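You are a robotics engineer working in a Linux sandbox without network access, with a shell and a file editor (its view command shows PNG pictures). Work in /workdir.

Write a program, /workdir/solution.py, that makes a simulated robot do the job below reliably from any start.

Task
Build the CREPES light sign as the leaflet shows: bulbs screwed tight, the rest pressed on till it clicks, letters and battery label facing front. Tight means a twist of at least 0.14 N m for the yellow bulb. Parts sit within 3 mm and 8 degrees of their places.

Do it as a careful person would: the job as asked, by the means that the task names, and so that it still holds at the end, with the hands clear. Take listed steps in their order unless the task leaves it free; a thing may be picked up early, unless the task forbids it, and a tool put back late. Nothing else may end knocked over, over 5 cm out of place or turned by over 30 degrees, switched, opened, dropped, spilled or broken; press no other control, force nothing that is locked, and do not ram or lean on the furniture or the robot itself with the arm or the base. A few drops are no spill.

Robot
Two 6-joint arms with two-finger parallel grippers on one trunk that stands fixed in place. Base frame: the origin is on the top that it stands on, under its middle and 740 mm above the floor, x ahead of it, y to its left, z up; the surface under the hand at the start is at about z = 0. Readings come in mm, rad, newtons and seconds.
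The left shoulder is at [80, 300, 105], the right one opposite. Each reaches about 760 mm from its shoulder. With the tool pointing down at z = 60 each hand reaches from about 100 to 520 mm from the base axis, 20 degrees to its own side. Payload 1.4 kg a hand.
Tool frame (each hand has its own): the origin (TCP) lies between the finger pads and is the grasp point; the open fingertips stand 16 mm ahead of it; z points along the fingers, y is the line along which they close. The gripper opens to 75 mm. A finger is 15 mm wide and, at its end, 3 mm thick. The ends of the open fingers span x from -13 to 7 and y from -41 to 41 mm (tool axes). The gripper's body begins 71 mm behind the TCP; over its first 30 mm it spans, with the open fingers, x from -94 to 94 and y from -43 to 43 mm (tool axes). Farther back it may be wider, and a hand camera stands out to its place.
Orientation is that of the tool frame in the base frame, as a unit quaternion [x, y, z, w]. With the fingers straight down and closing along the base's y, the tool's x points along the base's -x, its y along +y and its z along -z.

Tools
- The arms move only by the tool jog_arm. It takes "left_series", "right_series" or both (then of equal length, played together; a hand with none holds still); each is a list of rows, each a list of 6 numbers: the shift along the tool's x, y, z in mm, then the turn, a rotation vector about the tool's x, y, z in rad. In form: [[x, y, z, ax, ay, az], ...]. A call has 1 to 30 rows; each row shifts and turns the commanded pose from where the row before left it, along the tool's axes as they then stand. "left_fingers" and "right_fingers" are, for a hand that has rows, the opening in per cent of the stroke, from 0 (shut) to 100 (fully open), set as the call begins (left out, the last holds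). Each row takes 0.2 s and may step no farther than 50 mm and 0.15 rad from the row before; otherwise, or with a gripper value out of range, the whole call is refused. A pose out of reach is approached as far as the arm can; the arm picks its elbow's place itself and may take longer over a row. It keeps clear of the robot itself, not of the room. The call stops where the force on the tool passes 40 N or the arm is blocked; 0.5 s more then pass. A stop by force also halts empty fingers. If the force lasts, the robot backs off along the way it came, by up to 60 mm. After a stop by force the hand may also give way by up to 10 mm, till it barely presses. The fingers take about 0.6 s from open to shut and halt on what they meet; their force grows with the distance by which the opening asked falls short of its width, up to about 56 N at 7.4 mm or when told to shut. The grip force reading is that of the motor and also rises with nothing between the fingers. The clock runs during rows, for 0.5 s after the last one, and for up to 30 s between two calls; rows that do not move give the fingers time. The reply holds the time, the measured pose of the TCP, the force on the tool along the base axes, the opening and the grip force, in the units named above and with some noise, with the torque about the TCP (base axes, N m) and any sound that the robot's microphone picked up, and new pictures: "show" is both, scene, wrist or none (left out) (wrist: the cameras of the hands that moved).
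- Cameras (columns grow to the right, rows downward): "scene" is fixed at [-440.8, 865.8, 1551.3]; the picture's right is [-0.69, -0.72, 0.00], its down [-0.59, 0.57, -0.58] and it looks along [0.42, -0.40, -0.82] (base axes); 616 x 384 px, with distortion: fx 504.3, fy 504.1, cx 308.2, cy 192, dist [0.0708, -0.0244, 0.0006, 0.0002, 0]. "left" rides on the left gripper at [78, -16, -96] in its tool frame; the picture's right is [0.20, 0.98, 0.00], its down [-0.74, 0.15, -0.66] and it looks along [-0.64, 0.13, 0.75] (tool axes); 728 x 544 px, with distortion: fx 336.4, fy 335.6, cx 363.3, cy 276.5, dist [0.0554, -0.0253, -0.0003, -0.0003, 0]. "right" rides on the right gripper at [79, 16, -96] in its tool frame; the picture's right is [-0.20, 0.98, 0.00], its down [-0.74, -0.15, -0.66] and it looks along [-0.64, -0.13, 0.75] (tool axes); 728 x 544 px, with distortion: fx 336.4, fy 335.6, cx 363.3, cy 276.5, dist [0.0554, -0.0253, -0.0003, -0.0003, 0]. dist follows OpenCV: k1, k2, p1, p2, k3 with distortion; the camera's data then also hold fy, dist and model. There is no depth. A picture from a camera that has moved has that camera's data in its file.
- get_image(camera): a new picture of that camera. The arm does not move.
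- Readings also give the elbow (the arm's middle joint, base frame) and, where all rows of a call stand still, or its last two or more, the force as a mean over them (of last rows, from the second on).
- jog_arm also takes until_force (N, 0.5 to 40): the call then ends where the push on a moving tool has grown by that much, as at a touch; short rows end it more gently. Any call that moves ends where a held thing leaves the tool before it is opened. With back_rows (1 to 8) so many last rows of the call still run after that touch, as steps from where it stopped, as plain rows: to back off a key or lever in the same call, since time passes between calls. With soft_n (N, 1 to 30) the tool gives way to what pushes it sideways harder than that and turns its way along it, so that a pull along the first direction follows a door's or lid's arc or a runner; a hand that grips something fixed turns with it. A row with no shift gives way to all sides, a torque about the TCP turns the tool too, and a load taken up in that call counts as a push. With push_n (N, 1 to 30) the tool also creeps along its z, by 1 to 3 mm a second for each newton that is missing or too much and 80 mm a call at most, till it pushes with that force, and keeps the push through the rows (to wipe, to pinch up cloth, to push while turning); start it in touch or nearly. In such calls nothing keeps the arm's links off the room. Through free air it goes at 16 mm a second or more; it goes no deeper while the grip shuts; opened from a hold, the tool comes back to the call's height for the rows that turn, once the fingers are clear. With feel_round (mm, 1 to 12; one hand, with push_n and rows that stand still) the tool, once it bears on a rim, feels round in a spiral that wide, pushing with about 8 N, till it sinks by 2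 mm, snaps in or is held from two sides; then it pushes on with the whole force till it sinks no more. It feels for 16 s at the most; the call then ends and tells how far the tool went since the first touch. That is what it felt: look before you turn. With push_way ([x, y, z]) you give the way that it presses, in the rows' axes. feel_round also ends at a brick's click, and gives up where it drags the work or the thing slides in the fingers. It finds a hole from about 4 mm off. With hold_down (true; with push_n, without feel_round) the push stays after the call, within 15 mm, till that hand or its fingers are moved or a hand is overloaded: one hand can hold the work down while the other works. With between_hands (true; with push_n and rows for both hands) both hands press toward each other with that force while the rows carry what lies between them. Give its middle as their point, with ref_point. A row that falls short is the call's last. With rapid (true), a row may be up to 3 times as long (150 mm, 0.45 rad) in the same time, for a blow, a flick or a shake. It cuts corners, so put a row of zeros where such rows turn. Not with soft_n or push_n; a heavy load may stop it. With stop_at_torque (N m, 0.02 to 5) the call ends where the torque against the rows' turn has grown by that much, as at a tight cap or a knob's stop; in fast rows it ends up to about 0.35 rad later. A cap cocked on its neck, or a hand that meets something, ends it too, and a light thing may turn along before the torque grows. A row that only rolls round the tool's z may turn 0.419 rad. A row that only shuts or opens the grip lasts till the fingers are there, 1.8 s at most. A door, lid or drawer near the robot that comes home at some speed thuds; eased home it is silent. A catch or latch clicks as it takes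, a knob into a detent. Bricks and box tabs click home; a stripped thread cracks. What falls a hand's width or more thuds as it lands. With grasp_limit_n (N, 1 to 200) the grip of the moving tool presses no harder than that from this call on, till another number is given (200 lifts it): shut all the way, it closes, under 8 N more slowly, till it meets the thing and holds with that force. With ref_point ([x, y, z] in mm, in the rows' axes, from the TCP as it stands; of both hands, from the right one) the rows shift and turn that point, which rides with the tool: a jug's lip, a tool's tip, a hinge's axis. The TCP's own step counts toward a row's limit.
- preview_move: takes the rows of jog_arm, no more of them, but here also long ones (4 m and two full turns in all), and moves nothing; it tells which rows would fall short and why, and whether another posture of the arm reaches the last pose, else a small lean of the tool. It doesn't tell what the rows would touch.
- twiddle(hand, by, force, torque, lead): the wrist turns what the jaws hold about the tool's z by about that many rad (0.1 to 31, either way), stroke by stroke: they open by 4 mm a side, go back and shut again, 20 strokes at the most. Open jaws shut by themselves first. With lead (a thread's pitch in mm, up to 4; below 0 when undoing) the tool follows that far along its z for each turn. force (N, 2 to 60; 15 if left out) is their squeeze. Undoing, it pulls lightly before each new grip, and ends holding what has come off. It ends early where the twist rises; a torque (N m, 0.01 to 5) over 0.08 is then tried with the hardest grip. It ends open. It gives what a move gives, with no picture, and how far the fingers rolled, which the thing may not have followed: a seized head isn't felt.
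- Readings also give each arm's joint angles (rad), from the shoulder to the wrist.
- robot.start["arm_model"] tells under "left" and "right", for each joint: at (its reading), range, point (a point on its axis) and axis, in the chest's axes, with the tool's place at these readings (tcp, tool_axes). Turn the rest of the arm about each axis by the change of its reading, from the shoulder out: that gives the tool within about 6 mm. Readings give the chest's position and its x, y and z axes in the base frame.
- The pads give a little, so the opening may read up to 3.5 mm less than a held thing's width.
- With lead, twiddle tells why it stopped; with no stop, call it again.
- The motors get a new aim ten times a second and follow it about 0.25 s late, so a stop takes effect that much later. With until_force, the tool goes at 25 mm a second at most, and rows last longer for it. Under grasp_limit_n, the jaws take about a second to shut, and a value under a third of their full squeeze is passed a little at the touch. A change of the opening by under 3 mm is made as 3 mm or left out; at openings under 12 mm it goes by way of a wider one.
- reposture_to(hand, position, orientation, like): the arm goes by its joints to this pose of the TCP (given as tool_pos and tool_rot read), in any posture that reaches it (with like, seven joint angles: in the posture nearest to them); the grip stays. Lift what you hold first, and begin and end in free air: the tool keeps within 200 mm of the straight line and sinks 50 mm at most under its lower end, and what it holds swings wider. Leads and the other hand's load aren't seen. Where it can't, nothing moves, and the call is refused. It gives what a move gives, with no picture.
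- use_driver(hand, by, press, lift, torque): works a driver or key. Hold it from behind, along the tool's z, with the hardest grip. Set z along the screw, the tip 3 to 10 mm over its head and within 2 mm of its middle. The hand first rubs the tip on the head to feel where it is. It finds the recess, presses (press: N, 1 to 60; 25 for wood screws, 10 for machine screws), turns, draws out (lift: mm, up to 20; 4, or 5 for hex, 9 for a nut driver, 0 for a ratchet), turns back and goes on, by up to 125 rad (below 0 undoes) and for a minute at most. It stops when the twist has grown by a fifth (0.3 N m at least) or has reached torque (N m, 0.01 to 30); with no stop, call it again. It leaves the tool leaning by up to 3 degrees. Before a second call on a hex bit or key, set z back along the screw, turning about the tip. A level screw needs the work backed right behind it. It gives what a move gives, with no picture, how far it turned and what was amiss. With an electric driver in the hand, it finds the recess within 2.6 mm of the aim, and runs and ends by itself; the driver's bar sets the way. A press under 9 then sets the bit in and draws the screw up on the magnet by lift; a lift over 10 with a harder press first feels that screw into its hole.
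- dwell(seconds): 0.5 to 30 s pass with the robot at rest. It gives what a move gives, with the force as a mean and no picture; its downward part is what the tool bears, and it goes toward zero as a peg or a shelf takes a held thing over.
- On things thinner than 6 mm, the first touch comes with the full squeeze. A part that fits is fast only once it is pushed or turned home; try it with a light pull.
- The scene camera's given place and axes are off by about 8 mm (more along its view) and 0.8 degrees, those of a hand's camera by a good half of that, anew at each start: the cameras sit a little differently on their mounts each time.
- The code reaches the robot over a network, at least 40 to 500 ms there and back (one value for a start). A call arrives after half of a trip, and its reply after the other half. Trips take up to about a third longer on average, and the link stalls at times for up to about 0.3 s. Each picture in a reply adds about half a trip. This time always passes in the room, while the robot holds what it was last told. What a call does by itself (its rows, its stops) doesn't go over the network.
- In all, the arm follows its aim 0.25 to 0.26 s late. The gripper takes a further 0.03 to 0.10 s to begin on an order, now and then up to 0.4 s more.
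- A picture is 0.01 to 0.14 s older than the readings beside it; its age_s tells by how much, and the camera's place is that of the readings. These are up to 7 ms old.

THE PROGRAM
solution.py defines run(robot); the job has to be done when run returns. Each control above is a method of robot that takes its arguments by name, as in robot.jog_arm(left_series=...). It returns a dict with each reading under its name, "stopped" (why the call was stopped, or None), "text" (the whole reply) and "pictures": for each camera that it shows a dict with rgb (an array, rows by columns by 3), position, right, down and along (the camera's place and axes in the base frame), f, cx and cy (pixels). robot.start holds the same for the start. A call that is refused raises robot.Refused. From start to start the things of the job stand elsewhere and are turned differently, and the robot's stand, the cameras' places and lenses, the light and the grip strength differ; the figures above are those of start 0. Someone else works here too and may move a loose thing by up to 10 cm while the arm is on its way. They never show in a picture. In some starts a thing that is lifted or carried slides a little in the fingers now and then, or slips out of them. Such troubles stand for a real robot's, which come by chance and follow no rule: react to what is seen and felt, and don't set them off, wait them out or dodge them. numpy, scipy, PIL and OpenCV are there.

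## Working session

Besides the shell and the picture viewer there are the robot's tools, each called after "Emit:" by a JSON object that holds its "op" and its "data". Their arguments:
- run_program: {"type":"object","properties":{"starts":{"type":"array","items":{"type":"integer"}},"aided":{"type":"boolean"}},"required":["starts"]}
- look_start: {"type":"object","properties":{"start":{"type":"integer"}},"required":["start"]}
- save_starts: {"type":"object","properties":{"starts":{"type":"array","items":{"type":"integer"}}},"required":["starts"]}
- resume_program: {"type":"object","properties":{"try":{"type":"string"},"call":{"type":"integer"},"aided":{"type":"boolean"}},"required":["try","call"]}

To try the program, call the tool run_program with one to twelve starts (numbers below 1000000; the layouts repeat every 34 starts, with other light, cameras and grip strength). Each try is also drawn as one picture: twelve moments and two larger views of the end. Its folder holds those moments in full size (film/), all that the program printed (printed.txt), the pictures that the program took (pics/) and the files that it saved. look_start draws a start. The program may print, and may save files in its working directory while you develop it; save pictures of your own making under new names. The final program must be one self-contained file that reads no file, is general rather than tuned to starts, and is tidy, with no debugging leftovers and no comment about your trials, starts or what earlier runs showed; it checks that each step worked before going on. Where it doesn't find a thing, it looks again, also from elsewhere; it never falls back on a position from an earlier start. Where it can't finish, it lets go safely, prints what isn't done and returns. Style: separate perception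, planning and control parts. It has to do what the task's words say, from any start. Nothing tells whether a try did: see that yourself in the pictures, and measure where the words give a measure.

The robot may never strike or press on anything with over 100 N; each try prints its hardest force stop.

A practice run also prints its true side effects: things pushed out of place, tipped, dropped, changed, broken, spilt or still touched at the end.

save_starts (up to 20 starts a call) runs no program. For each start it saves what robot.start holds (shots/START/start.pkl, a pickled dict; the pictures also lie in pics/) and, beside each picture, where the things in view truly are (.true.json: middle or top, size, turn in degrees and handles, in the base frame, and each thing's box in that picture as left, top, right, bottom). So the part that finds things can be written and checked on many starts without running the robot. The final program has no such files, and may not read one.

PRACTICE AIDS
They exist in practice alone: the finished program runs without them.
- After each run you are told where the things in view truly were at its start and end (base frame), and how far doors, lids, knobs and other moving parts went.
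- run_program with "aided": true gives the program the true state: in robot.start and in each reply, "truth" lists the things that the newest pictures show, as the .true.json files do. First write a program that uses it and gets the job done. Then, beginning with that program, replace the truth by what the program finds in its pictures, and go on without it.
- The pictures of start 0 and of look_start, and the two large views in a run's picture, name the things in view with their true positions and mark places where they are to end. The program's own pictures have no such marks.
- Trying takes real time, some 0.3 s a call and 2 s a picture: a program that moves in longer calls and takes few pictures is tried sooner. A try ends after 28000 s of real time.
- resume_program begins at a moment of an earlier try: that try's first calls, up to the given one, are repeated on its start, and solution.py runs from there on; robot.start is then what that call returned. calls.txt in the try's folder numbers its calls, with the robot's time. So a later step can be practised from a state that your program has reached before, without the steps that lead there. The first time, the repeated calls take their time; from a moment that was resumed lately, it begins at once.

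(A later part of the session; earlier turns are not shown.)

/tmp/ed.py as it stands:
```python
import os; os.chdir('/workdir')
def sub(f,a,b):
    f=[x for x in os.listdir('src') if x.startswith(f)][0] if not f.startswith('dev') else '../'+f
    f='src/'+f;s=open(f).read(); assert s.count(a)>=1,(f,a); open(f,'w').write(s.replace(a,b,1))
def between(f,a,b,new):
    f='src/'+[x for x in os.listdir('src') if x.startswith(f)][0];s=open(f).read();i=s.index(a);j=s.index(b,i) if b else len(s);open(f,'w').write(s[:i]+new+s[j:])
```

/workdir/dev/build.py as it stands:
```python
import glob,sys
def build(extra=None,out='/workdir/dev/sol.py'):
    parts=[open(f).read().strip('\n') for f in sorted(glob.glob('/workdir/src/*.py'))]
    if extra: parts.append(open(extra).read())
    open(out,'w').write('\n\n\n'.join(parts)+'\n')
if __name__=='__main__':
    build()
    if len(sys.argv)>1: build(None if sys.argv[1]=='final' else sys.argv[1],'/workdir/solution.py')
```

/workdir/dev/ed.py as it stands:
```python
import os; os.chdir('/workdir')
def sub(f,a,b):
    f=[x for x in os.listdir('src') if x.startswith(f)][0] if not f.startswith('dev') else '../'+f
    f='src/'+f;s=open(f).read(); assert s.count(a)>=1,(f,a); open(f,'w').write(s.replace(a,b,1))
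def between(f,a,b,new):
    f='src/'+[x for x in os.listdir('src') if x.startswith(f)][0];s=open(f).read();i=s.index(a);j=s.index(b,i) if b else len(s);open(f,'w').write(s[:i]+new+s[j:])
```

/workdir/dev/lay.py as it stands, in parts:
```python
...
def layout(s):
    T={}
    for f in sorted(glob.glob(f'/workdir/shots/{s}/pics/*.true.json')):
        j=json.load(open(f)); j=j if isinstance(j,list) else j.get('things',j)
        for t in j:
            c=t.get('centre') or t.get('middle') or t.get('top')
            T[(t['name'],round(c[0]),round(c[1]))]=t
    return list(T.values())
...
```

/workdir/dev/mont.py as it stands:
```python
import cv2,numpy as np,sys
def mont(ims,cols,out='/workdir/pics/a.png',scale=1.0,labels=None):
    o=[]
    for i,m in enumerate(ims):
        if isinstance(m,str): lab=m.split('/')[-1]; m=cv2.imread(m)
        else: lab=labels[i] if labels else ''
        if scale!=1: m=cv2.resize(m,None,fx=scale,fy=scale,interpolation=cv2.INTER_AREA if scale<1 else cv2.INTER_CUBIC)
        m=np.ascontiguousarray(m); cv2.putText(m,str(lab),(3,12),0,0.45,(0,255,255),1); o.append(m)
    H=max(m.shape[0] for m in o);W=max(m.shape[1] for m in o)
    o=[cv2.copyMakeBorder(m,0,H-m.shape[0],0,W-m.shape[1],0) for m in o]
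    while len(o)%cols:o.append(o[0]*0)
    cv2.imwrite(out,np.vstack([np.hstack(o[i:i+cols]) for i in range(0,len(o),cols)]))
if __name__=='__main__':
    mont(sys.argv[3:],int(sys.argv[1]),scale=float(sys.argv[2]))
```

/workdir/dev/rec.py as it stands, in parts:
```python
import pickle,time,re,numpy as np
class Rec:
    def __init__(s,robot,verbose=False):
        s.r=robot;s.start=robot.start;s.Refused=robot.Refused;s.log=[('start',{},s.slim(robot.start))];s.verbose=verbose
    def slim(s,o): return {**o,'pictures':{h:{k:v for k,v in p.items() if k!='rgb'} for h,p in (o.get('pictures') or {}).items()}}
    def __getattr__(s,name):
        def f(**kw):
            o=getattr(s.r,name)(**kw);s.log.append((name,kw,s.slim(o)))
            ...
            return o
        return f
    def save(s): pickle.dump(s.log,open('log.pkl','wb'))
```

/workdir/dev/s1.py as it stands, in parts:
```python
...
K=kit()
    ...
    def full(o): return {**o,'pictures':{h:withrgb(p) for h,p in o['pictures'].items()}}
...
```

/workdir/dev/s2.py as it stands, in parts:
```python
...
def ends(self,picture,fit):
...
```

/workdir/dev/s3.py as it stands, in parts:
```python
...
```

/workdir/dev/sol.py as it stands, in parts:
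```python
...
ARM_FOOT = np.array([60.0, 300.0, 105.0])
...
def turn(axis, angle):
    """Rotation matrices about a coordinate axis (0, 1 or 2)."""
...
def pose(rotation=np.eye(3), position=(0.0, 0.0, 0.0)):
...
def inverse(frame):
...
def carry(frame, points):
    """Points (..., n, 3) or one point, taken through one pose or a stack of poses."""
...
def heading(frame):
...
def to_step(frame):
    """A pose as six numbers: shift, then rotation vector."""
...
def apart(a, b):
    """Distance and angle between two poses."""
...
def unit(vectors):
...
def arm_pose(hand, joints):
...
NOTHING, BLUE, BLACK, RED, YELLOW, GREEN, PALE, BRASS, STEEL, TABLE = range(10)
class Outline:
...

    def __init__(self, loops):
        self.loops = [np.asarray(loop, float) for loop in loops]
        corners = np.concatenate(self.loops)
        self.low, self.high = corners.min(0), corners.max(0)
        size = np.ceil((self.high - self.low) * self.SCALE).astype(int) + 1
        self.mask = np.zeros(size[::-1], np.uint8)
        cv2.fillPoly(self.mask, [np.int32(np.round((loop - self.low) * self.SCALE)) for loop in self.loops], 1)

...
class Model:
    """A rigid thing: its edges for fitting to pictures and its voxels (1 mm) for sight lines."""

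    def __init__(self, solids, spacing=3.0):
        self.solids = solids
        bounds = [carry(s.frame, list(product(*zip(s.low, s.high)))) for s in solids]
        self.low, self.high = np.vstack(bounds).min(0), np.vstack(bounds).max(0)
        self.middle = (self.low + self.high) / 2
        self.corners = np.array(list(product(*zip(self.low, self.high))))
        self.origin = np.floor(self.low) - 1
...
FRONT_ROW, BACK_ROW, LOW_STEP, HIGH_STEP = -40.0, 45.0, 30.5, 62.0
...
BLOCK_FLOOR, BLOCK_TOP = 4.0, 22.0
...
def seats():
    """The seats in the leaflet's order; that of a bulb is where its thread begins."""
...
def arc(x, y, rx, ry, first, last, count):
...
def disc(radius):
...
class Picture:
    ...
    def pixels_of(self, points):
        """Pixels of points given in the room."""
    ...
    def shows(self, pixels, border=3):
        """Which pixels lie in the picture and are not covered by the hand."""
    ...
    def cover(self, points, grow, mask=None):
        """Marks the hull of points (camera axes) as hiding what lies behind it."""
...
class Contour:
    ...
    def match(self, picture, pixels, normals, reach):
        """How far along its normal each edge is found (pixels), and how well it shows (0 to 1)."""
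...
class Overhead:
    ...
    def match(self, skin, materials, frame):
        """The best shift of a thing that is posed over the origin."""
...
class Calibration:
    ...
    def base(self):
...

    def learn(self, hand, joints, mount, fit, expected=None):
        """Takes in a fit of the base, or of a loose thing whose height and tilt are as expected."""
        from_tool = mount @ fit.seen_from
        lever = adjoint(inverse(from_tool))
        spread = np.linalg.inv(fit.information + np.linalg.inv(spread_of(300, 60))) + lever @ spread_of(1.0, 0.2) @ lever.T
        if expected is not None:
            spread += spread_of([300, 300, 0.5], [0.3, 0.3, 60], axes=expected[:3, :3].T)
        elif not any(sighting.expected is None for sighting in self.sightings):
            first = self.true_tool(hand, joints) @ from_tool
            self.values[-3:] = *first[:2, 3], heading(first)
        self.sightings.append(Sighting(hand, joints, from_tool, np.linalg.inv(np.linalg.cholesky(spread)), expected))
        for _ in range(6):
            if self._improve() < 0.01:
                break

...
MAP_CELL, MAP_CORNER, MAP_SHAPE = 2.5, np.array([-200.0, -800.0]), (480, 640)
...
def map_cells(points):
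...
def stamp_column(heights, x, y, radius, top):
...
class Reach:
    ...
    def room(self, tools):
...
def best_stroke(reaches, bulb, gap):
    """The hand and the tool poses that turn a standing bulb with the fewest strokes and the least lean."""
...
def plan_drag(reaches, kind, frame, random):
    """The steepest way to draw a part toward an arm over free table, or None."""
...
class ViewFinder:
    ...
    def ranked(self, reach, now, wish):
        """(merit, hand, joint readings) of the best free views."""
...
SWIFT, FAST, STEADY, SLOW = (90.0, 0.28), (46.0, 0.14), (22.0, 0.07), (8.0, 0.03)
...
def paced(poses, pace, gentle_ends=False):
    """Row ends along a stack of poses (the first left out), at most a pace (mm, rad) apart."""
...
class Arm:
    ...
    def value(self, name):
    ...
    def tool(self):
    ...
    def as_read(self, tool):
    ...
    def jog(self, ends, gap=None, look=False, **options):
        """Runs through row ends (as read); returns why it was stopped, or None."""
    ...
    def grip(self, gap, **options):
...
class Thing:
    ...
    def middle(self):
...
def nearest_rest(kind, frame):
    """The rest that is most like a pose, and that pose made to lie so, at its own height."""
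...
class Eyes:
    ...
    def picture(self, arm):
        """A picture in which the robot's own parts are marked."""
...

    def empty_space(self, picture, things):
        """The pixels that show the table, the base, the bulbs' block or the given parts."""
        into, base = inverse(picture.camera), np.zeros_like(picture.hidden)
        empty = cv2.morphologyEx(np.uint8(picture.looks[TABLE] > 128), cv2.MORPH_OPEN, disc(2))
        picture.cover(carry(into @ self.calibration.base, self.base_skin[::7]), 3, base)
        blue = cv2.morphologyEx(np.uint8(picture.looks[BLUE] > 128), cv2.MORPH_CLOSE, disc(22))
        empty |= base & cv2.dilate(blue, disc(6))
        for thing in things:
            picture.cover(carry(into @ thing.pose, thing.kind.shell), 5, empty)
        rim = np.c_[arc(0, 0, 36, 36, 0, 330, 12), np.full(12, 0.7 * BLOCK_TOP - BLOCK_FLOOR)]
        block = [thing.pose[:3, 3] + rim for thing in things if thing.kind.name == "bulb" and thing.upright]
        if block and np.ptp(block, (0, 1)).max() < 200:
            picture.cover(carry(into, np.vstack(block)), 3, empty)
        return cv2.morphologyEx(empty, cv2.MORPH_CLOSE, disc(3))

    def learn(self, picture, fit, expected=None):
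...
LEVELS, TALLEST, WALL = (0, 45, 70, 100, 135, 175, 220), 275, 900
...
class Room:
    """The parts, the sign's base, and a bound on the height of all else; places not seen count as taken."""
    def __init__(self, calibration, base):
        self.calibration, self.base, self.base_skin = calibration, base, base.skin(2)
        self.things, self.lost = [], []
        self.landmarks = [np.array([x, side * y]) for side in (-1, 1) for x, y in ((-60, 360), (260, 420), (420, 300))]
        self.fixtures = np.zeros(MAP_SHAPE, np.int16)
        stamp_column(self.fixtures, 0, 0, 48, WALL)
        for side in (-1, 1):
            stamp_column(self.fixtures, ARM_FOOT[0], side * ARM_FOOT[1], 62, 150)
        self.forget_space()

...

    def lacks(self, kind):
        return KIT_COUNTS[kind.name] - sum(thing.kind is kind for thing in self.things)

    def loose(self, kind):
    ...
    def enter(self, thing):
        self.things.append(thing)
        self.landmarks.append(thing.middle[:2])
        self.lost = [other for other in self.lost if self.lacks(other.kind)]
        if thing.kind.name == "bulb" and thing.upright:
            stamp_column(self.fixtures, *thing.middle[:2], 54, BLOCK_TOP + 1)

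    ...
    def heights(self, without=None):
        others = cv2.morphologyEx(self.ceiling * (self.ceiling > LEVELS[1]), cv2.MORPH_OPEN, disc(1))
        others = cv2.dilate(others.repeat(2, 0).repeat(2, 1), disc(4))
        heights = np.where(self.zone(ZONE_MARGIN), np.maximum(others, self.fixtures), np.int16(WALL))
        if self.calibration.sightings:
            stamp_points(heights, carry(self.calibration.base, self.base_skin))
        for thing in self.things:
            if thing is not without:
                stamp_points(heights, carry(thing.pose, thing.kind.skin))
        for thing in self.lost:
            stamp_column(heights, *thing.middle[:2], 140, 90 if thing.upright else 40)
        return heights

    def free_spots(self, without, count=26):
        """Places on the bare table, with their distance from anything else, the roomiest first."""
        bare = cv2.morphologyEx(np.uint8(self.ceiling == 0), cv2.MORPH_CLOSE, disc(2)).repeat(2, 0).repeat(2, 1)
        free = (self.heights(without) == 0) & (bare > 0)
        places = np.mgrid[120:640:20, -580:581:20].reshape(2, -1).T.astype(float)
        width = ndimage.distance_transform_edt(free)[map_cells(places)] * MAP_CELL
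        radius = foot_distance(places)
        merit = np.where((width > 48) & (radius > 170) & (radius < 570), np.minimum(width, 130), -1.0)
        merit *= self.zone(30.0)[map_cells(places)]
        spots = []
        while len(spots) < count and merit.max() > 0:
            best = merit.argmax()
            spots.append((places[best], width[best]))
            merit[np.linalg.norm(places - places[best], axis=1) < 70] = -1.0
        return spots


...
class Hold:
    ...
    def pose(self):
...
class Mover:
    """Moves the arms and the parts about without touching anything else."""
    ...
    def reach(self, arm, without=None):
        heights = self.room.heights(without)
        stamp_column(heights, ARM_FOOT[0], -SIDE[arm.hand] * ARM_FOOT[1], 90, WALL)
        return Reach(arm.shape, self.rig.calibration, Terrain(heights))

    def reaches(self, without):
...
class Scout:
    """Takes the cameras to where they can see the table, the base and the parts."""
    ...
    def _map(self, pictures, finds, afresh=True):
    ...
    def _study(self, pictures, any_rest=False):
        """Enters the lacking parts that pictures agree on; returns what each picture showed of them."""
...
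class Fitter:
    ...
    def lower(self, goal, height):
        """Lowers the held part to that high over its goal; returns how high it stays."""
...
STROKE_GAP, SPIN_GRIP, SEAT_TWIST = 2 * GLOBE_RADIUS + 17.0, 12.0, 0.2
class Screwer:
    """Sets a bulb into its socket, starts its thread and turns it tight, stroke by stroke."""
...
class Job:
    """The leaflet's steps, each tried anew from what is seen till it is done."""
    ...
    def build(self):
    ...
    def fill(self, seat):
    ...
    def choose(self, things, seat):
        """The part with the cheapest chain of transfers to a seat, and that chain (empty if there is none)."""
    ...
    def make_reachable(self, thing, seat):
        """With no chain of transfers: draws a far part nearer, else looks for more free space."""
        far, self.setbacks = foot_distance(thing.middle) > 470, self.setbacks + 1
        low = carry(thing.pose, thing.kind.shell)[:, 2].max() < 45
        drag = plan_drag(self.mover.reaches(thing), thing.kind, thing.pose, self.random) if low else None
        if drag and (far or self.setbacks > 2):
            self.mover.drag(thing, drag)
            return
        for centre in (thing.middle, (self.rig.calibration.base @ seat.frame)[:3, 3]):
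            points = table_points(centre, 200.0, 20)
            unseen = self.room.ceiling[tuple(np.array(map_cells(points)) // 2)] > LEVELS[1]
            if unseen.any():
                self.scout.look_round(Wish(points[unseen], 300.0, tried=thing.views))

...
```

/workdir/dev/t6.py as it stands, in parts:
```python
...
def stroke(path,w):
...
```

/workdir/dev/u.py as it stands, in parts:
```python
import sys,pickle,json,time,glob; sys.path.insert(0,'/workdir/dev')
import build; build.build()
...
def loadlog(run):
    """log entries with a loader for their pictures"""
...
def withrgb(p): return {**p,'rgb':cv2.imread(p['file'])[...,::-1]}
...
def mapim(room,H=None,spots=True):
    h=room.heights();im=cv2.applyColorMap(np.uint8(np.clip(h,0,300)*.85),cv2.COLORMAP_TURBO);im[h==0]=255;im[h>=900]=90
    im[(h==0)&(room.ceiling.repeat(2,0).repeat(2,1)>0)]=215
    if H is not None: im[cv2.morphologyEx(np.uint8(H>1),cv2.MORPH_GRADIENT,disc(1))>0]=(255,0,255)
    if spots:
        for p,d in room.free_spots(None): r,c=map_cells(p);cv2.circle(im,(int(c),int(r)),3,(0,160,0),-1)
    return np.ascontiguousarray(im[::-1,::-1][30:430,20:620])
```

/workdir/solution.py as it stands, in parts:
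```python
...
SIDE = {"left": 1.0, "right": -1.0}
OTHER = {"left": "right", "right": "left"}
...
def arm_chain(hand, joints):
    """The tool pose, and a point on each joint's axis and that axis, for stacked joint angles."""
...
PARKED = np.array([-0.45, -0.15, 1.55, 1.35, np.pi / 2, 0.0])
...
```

View /workdir/pics/a.png

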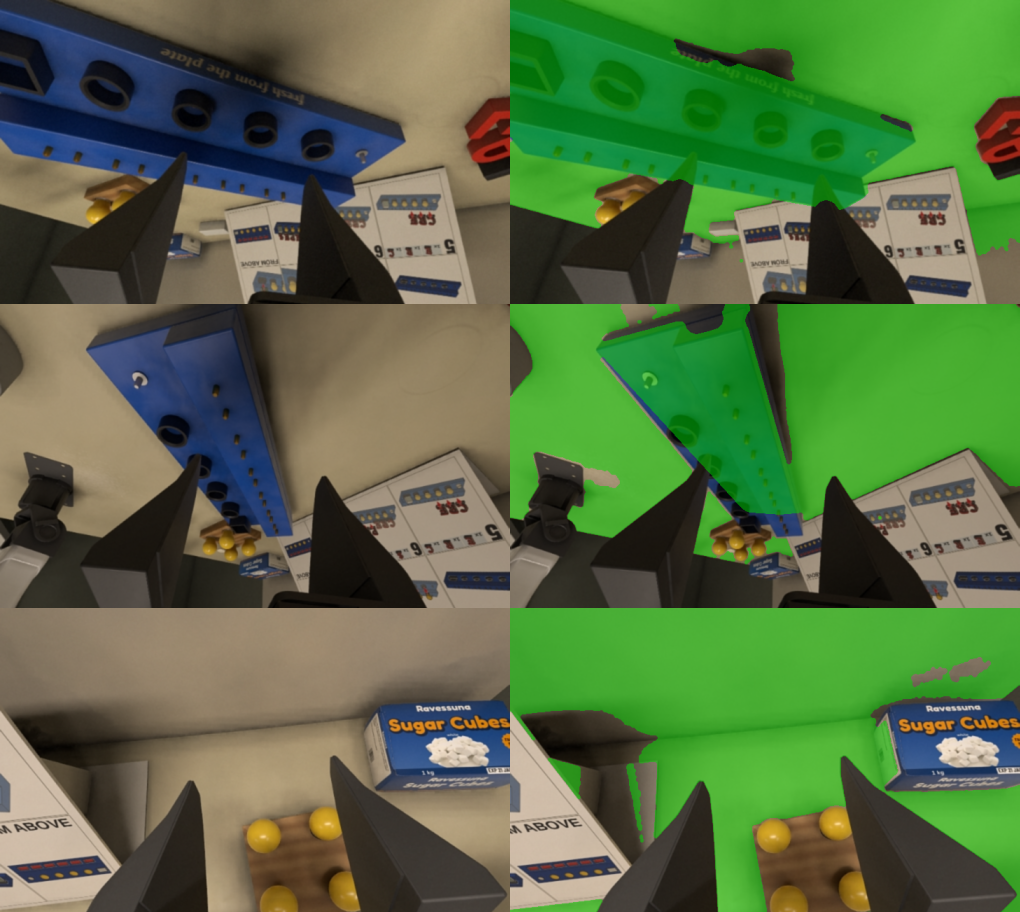

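```bash
cd /workdir; python3 - <<'E'
import sys;sys.path.insert(0,'dev')
from ed import *
between('75','    def empty_space','    def learn(self','''    def empty_above(self, picture, things):
        """For each pixel, the height down to which it is known to look through empty space."""
        into, floor = inverse(picture.camera), np.full(picture.hidden.shape, 255, np.uint8)
        blue = cv2.dilate(cv2.morphologyEx(np.uint8(picture.looks[BLUE] > 128), cv2.MORPH_CLOSE, disc(22)), disc(6))
        shapes = [(carry(self.calibration.base, self.base_skin[::7]), HIGH_STEP, blue)]
        shapes += [(points, points[:, 2].max() - 3, 1) for points in (carry(thing.pose, thing.kind.shell) for thing in things)]
        rim = np.c_[arc(0, 0, 36, 36, 0, 330, 12), np.full(12, 0.7 * BLOCK_TOP - BLOCK_FLOOR)]
        block = [thing.pose[:3, 3] + rim for thing in things if thing.kind.name == "bulb" and thing.upright]
        if block and np.ptp(block, (0, 1)).max() < 200:
            shapes.append((np.vstack(block), BLOCK_TOP, 1))
        for points, top, fitting in sorted(shapes, key=lambda shape: -shape[1]):
            outline = np.zeros_like(floor)
            picture.cover(carry(into, points), 5, outline)
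            floor[(outline & fitting) > 0] = min(top, 255)
        floor[cv2.morphologyEx(np.uint8(picture.looks[TABLE] > 128), cv2.MORPH_OPEN, disc(2)) > 0] = 0
        return cv2.morphologyEx(floor, cv2.MORPH_OPEN, disc(3))

''')
sub('81','empty_space','empty_above')
between('78','        self.fixtures = np','    def lacks','''        self.fixtures, self.accounted = np.zeros((2,) + MAP_SHAPE, np.int16)
        for x, y, radius, top in ((0, 0, 45, WALL), (ARM_FOOT[0], ARM_FOOT[1], 62, 150), (ARM_FOOT[0], -ARM_FOOT[1], 62, 150)):
            stamp_column(self.fixtures, x, y, radius, top)
            stamp_column(self.fixtures, x, y, 1.4 * radius, 20)
            stamp_column(self.accounted, x, y, 2.2 * radius, TALLEST)
        self.forget_space()

    def forget_space(self):
        self.ceiling = np.full(np.divide(MAP_SHAPE, 2).astype(int), TALLEST, np.int16)

    def carve(self, picture, floor):
        """Lowers the bound wherever a picture looks through empty space, for each pixel down to its floor."""
        for level in LEVELS:
            cells = np.argwhere(self.ceiling > level)
            points = np.c_[MAP_CORNER + 2 * MAP_CELL * (cells + 0.5), np.full(len(cells), level)]
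            pixels = picture.pixels_of(points)
            through = picture.shows(pixels) & (unit(picture.camera[:3, 3] - points)[:, 2] > 0.38)
            through[through] = floor[tuple(pixels[through, ::-1].round().astype(int).T)] <= level
            self.ceiling[tuple(cells[through].T)] = level

    def unexplained(self):
        """The bound on heights, but for what the base, the parts and the robot account for."""
        accounted, ceiling = self.accounted.copy(), self.ceiling.repeat(2, 0).repeat(2, 1)
        if self.calibration.sightings:
            outline = np.int32(map_cells(carry(self.calibration.base, self.base.corners * [1.1, 1.3, 0]))[::-1]).T.copy()
            cv2.fillConvexPoly(accounted, cv2.convexHull(outline), 100)
        return ceiling * (ceiling > np.maximum(accounted, self.accounted))

''')
sub('78','''        self.lost = [other''','''        stamp_column(self.accounted, *thing.middle[:2], 25 + 0.5 * np.ptp(thing.kind.model.corners), 100)
        self.lost = [other''')
sub('78','''        others = cv2.morphologyEx(self.ceiling * (self.ceiling > LEVELS[1]), cv2.MORPH_OPEN, disc(1))
        others = cv2.dilate(others.repeat(2, 0).repeat(2, 1), disc(4))
''','''        others = self.unexplained()
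        others = cv2.dilate(cv2.morphologyEx(others * (others > LEVELS[1]), cv2.MORPH_OPEN, disc(3)), disc(7))
''')
sub('78','''cv2.morphologyEx(np.uint8(self.ceiling == 0), cv2.MORPH_CLOSE, disc(2)).repeat(2, 0).repeat(2, 1)''','cv2.morphologyEx(np.uint8(self.unexplained() == 0), cv2.MORPH_CLOSE, disc(4))')
sub('90','self.room.ceiling[tuple(np.array(map_cells(points)) // 2)] > LEVELS[1]','self.room.unexplained()[map_cells(points)] > LEVELS[1]')
sub('78','25 + 0.5 * np.ptp(thing.kind.model.corners)','25 + 0.5 * np.ptp(carry(thing.pose, thing.kind.shell)[:, :2], 0).max()')
E
cd dev; sed -i 's/room.ceiling.repeat(2,0).repeat(2,1)>0/room.unexplained()>0/' u.py; python3 s3.py 0 2 3 5 13 22
```

```text
0 11 1s 7 R1.5 bu1.3 S1.3 bu1.1 bu1.1 C1.1 kn0.8 bu0.8 E0.7 under 0 23
2 9 1s 8 C1.8 bu1.6 bu1.1 ba0.8 bu0.7 P0.5 bu0.5 S0.4 E0.3 E0.2 under 562 266
3 10 1s 9 bu1.7 R1.6 bu1.2 bu1.2 kn1.2 bu1.1 E1.0 S0.9 E0.7 C0.5 ba0.4 P0.4 under 0 23
5 13 1s 9 bu1.8 E1.5 R1.4 kn1.3 E1.3 ba1.1 bu1.0 bu1.0 bu1.0 S0.7 C0.6 P0.4 under 0 23
13 10 1s 9 bu2.5 ba2.0 bu1.5 S1.4 bu1.3 bu1.3 R1.1 kn0.9 C0.6 P0.5 E0.4 under 0 23
22 13 1s 10 bu2.5 bu2.2 bu2.1 bu1.6 ba1.5 C1.1 P0.8 S0.8 E0.8 kn0.7 E0.6 under 0 0
```

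View /workdir/pics/a.png

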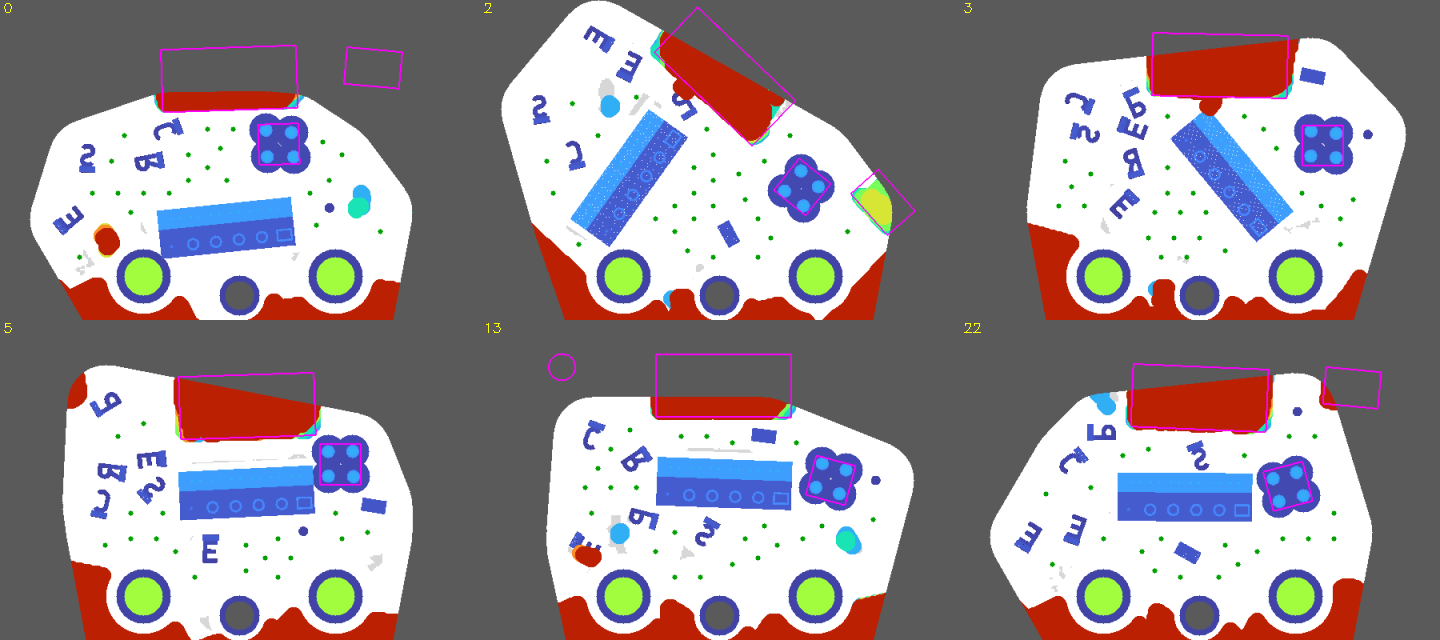

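```bash
cd /workdir; cat > dev/w.py <<'E'
import sys,time,traceback,pickle,re,os,builtins
np.set_printoptions(precision=1,suppress=True,linewidth=200)
_D=np.array([1,1,1,57.3,57.3,57.3]);_N=[];_S={'i':0,'t':0}
def note(*a): _N.append('%d %.0fs '%(_S['i'],_S['t'])+' '.join('%.2f'%x if isinstance(x,float) else str(x) for x in a))
def print(*a,**k): note('PRINT',*a);builtins.print(_S['i'],*a,**k)
class Rec:
    def __init__(s,robot): s.r=robot;s.start=robot.start;s.Refused=robot.Refused;s.log=[('start',{},s.slim(robot.start))]
    def slim(s,o): return {**o,'pictures':{h:{k:v for k,v in p.items() if k!='rgb'} for h,p in (o.get('pictures') or {}).items()}}
    def __getattr__(s,name):
        def f(**kw):
            o=getattr(s.r,name)(**kw);s.log.append((name,kw,s.slim(o)));_S.update(i=len(s.log)-1,t=o.get('time',0))
            extra=[l for l in o['text'].split('\n') if not re.match(r'(time|left[_ ]|right[_ ]|chest)',l)]
            if extra: note('  REPLY',' | '.join(extra)[:260])
            return o
        return f
def hook(cls,name,after,before=None):
    old=getattr(cls,name)
    def new(self,*a,**k):
        b=before(self,*a,**k) if before else None
        r=old(self,*a,**k)
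        try: after(self,r,b,*a,**k)
        except Exception as x: note('hook',name,repr(x))
        return r
    setattr(cls,name,new)
def tru(rig,name,p):
    w={'bulb':'yellow'}.get(name,name if len(name)>1 else 'letter '+name.lower());T=[t for t in rig.reply.get('truth',[]) if w in t['name']]
    if not T: return ''
    t=min(T,key=lambda t:norm(np.array(t['centre'])-p));return 'TRUE %s yaw %s tilt %s'%(t['centre'],t['yaw'],t['tilt'])
hook(Scout,'look',lambda s,r,b,w,*a:note('look',w.distance,*[(p.arm.hand,p.camera[:3,3].round().tolist()) for p in r]))
hook(Eyes,'search_base',lambda s,f,b,p:f and note('  base',p.arm.hand,f.support,f.count))
hook(Scout,'_study',lambda s,r,b,*a,**k:note('things',*['%s(%d,%d)%.1f%s'%(t.kind.name[:3],*t.middle[:2],t.credit,'' if nearest_rest(t.kind,t.pose)[0] is t.kind.rests[0] else '*') for t in s.room.things if t not in b]),lambda s,*a,**k:list(s.room.things))
hook(Job,'choose',lambda s,r,b,th,seat:note('PLAN',seat.name,r[0].middle.round(),*['%s/%d>%s%s'%(c.hand[0],57.3*np.arccos(-c.grip.tool[2,2].clip(-1,1)),c.target[:3,3].round(),'u' if c.target[2,2]>.9 else 'l') for c in r[1]],'cpu %.1f'%(time.process_time()-b)),lambda *a:time.process_time())
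hook(Eyes,'find_nearby',lambda s,r,b,p,k,g,*a:note('  sight',k.name,r[0].support,r[0].count,to_step(inverse(g)@p.camera@r[0].seen_from)*_D))
hook(Eyes,'find_held',lambda s,r,b,p,k,g:note('  held','SLID' if r[1] else '',to_step(r[0]@inverse(g))*_D,'gap',p.gap,*['%.2f/%d'%(f.support,f.count) for f in _S.pop('fits',[])]))
hook(Eyes,'measure_held',lambda s,r,b,*a:_S.setdefault('fits',[]).append(r))
hook(Eyes,'read_label',lambda s,r,b,p,f:note('  label',None if r is None else (r[2,2].round(),(r[:3,1]@f[:3,1]).round())))
hook(Mover,'take',lambda s,r,b,t,tr:note('  took',s.hold.arm.gap,to_step(s.hold.in_tool@tr.grip.tool)*_D,'F',s.hold.arm.value('wrist_force')))
hook(Mover,'put_down',lambda s,r,b,t:note('  put'))
hook(Mover,'drag',lambda s,r,b,t,d:note('  dragged',d.hand,d.pull,57.3*np.arccos(-d.tool[2,2])))
def _loc(s,r,b,p,seat):
    h=s.mover.hold
    if r is None: note('  locate NONE');return
    e=to_step(inverse(r@pose(turn(2,heading(inverse(r)@h.pose)*h.thing.kind.round)))@h.pose)*_D if h else ''
    note('  seat',e,'%.2f/%d'%(_S['m'].support,_S['m'].count),tru(s.rig,h.thing.kind.name,r[:3,3]) if h else '')
hook(Eyes,'measure',lambda s,r,*a,**k:_S.update(m=r));hook(Fitter,'locate',_loc)
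hook(Fitter,'align',lambda s,r,*a:_S.update(goal=r))
hook(Fitter,'lower',lambda s,r,b,g,h:note('  lowered',to_step(inverse(g)@s.mover.hold.pose)*_D,s.mover.hold.arm.value('wrist_force')))
hook(Fitter,'push',lambda s,r,b,f,n,**k:note('  push',f,to_step(inverse(_S['goal'])@s.mover.hold.pose)*_D,s.mover.hold.arm.value('wrist_force')))
hook(Screwer,'inspect',lambda s,r,b,a,t:note('  bulb left',r[1],tru(s.rig,'bulb',t.middle)))
def _jog(s,r,b,ends,gap=None,look=False,**o):
    if 'stop_at_torque' in o: note('  stroke',len(ends),'rest %.0f deg'%(57.3*apart(s.reading,ends[-1])[1]),'off %.1f'%apart(s.reading,ends[-1])[0],'tq',s.value('torque'),'F',s.value('wrist_force'),'gf',s.value('finger_force'))
hook(Arm,'jog',_jog)
_run=run
def run(robot):
    robot=Rec(robot);t0=time.time();note(os.getcwd())
    try:
        if 'variant' in globals(): variant(robot)
        _run(robot)
    except Exception: note(traceback.format_exc());builtins.print(traceback.format_exc()[-500:])
    finally:
        note('real',time.time()-t0,'cpu',time.process_time());builtins.print(_N[-1])
        if not getattr(robot.r,'replay',0) is True: pickle.dump(robot.log,open('log.pkl','wb'));open('notes.txt','w').write('\n'.join(_N)+'\n')
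E
sed -i 's/if not getattr(robot.r,.replay.,0) is True:/if type(robot.r).__name__!="Replay":/' dev/w.py
cat > dev/v1.py <<'E'
def variant(robot):
    sys.path.insert(0,'/workdir/dev');from lay import layout
    c=[t for t in robot.start['truth'] if 'sign base' in t['name']][0]['centre']
    s=[k for k in range(34) if any('sign base' in t['name'] and np.allclose(t['centre'],c,atol=2) for t in layout(k))][0]
    want={0:[0,1],5:[0,1],3:[4,5,6],13:[4,5,6],1:[7,8,9],22:[9,10,11]}[s];fill=Job.fill;n=[0]
    def f(self,seat):
        n[0]+=1
        if n[0]-1 in want and _S['t']<480: fill(self,seat)
    Job.fill=f
    ts=Screwer.turn_stroke
    def t(self,arm,stroke):
        r=ts(self,arm,stroke)
        if r and n[0]==2:
            for g in (6,12,20,35,200):
                k=np.argmin(norm(to_step(inverse(arm.tool)@stroke)[:,3:],axis=1));arm.jog(paced(arm.as_read(stroke[k::-1] if k else stroke[1::-1]),FAST,True));arm.grip(0,grasp_limit_n=g)
                for a in (0,3,6,9):
                    arm.jog(paced(arm.as_read(stroke[a:a+4]),STEADY));note('  test',g,a,'lag %.1f'%(57.3*apart(arm.reading,arm.aim)[1]),arm.value('torque'),arm.value('finger_force'),arm.gap)
                arm.grip(STROKE_GAP,look=True);note('  open',arm.value('torque'),tru(self.rig,'bulb',stroke[0,:3,3]))
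        return r
    Screwer.turn_stroke=t
E
cat > dev/mk.sh <<'E'
#!/bin/bash
cd /workdir; cat dev/w.py $1 > /tmp/extra.py; python3 dev/build.py /tmp/extra.py; python3 -c "compile(open('solution.py').read(),'s','exec')"
E
cat > dev/rp.py <<'E'
"""replay(run, stop): runs the program offline on a logged try; own=True uses the try's own solution.py. Returns (namespace, job)."""
from u import *
class Halt(BaseException): pass
class Replay:
    class Refused(Exception): pass
    def __init__(s,run,stop): s.L=loadlog(run);s.i=0;s.stop=stop;s.start=s.full(s.L[0][2]);s.warned=False
    def full(s,o): return {**o,'pictures':{h:withrgb(p) for h,p in o['pictures'].items()}}
    def jog_arm(s,**kw):
        s.i+=1
        if s.i>=min(len(s.L),s.stop+1): raise Halt
        old=s.L[s.i][1]
        if not s.warned and (set(old)!=set(kw) or any(np.shape(old[k])!=np.shape(kw[k]) for k in kw)): print('diverged at',s.i);s.warned=True
        return s.full(s.L[s.i][2])
def replay(run,stop,own=True,patch=None):
    code=open(f'/workdir/runs/{run}/solution.py').read() if own else open('/workdir/dev/sol.py').read()+open('/workdir/dev/w.py').read()
    import types;m=types.ModuleType('m');sys.modules['m']=m;ns=m.__dict__;exec(compile(code,'replayed','exec'),ns);jobs=[]
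    ns['hook'](ns['Job'],'__init__',lambda s,*a:jobs.append(s))
    if patch: patch(m)
    try: ns['run'](Replay(run,stop))
    except Halt: pass
    return m,jobs[0]
E
chmod +x dev/mk.sh; dev/mk.sh dev/v1.py
cat > /tmp/smoke.py <<'E'
import sys;sys.path.insert(0,'/workdir/dev')
from s1 import *
rig,eyes,P,log=replay('008_start5',15)
job=Job.__new__(Job);job.rig,job.eyes,job.kinds,job.random=rig,eyes,K,np.random.default_rng(0);job.room=Room(rig.calibration,eyes.base);job.mover=Mover(rig,eyes,job.room)
t=time.time();job.scout=sc=Scout(job.mover,job.random);print(time.time()-t,len(sc.finders['left'].tools));job.open_seats=seats();job.setbacks=0
t=time.time();v=sc.finders['left'].ranked(job.mover.reach(rig.arms['left']),rig.arms['left'].joints,sc.table);print(time.time()-t,[(round(m),arm_pose(h,j)[:3,3].round()) for m,h,j in v[:3]])
sc._map(P,sc._study(P))
for seat in job.open_seats[3:8]:
    t=time.time();th,ch=job.choose(job.room.loose(K[seat.kind]),seat);print(seat.name,[(c.hand,c.target[:3,3].round()) for c in ch],time.time()-t)
th=job.room.loose(K['P'])[0];t=time.time();print(plan_drag(job.mover.reaches(th),th.kind,th.pose,job.random).pull,time.time()-t)
h,tl=best_stroke(job.mover.reaches(None),rig.calibration.base@job.open_seats[0].frame,STROKE_GAP);print(h,len(tl),time.time()-t)
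E
python3 /tmp/smoke.py
```

```text
Traceback (most recent call last):
  File "/workdir/dev/sol.py", line 1513, in call
    self.reply = getattr(self.robot, name)(**arguments)
                 ~~~~~~~^^^^^^^^^^^^^^^^^^
AttributeError: type object 'R' has no attribute 'jog_arm'

During handling of the above exception, another exception occurred:

Traceback (most recent call last):
  File "/tmp/smoke.py", line 5, in <module>
    t=time.time();job.scout=sc=Scout(job.mover,job.random);print(time.time()-t,len(sc.finders['left'].tools));job.open_seats=seats();job.setbacks=0
                               ~~~~~^^^^^^^^^^^^^^^^^^^^^^
  File "/workdir/dev/sol.py", line 2125, in __init__
    self.eyes.find_mount(arm)
    ~~~~~~~~~~~~~~~~~~~~^^^^^
  File "/workdir/dev/sol.py", line 1594, in find_mount
    picture = Picture(self.rig.shot(arm.hand))
                      ~~~~~~~~~~~~~^^^^^^^^^^
  File "/workdir/dev/sol.py", line 1538, in shot
    self.arms[hand].jog([self.arms[hand].aim], look=True)
    ~~~~~~~~~~~~~~~~~~~^^^^^^^^^^^^^^^^^^^^^^^^^^^^^^^^^^
  File "/workdir/dev/sol.py", line 1487, in jog
    reply = self.rig.call("jog_arm", **{f"{self.hand}_series": [rows[k] for k in chunk]}, **options)
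  File "/workdir/dev/sol.py", line 1514, in call
    except self.robot.Refused as refusal:
           ^^^^^^^^^^^^^^^^^^
AttributeError: type object 'R' has no attribute 'Refused'
```

```bash
cd /workdir; sed -i 's/^job=Job.__new__/rig.reply=rig.robot.start;job=Job.__new__/' /tmp/smoke.py; python3 /tmp/smoke.py 2>&1 | tail -12; wc -l dev/sol.py
```

```text
0.5214745998382568 6260
0.04948735237121582 [(12, array([406., 200., 345.])), (12, array([298., 119., 395.])), (12, array([293.,  90., 390.]))]
bulb 4 [('right', array([ 350., -130.,   42.]))] 0.5055468082427979
knob [('right', array([336., 153.,  34.]))] 0.23905539512634277
battery [('right', array([ 300., -440.,    1.])), ('right', array([ 354., -201.,   30.]))] 1.6139411926269531
letter 1 (C) [('left', array([158., -42.,  16.])), ('right', array([280., 400.,   0.])), ('left', array([422., 136.,  62.]))] 2.697636842727661
letter 2 (R) [('left', array([158., -42.,  16.])), ('right', array([240., 340.,   0.])), ('left', array([425.,  75.,  62.]))] 2.4928665161132812
[-116.28  -29.63    0.  ] 0.4039120674133301
left 46 0.5591325759887695
2603 dev/sol.py
```

```bash
cd /workdir; python3 - <<'E'
import sys;sys.path.insert(0,'dev')
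from ed import *
sub('80','''        stamp_column(heights, ARM_FOOT[0], -SIDE[arm.hand] * ARM_FOOT[1], 90, WALL)
''','''        parked, points, _ = arm_chain(OTHER[arm.hand], PARKED)
        for x, y, _ in np.linspace(points[0], parked[:3, 3], 4):
            stamp_column(heights, x, y, 80, WALL)
''')
E
dev/mk.sh dev/v1.py
```

```text
(no output)
```

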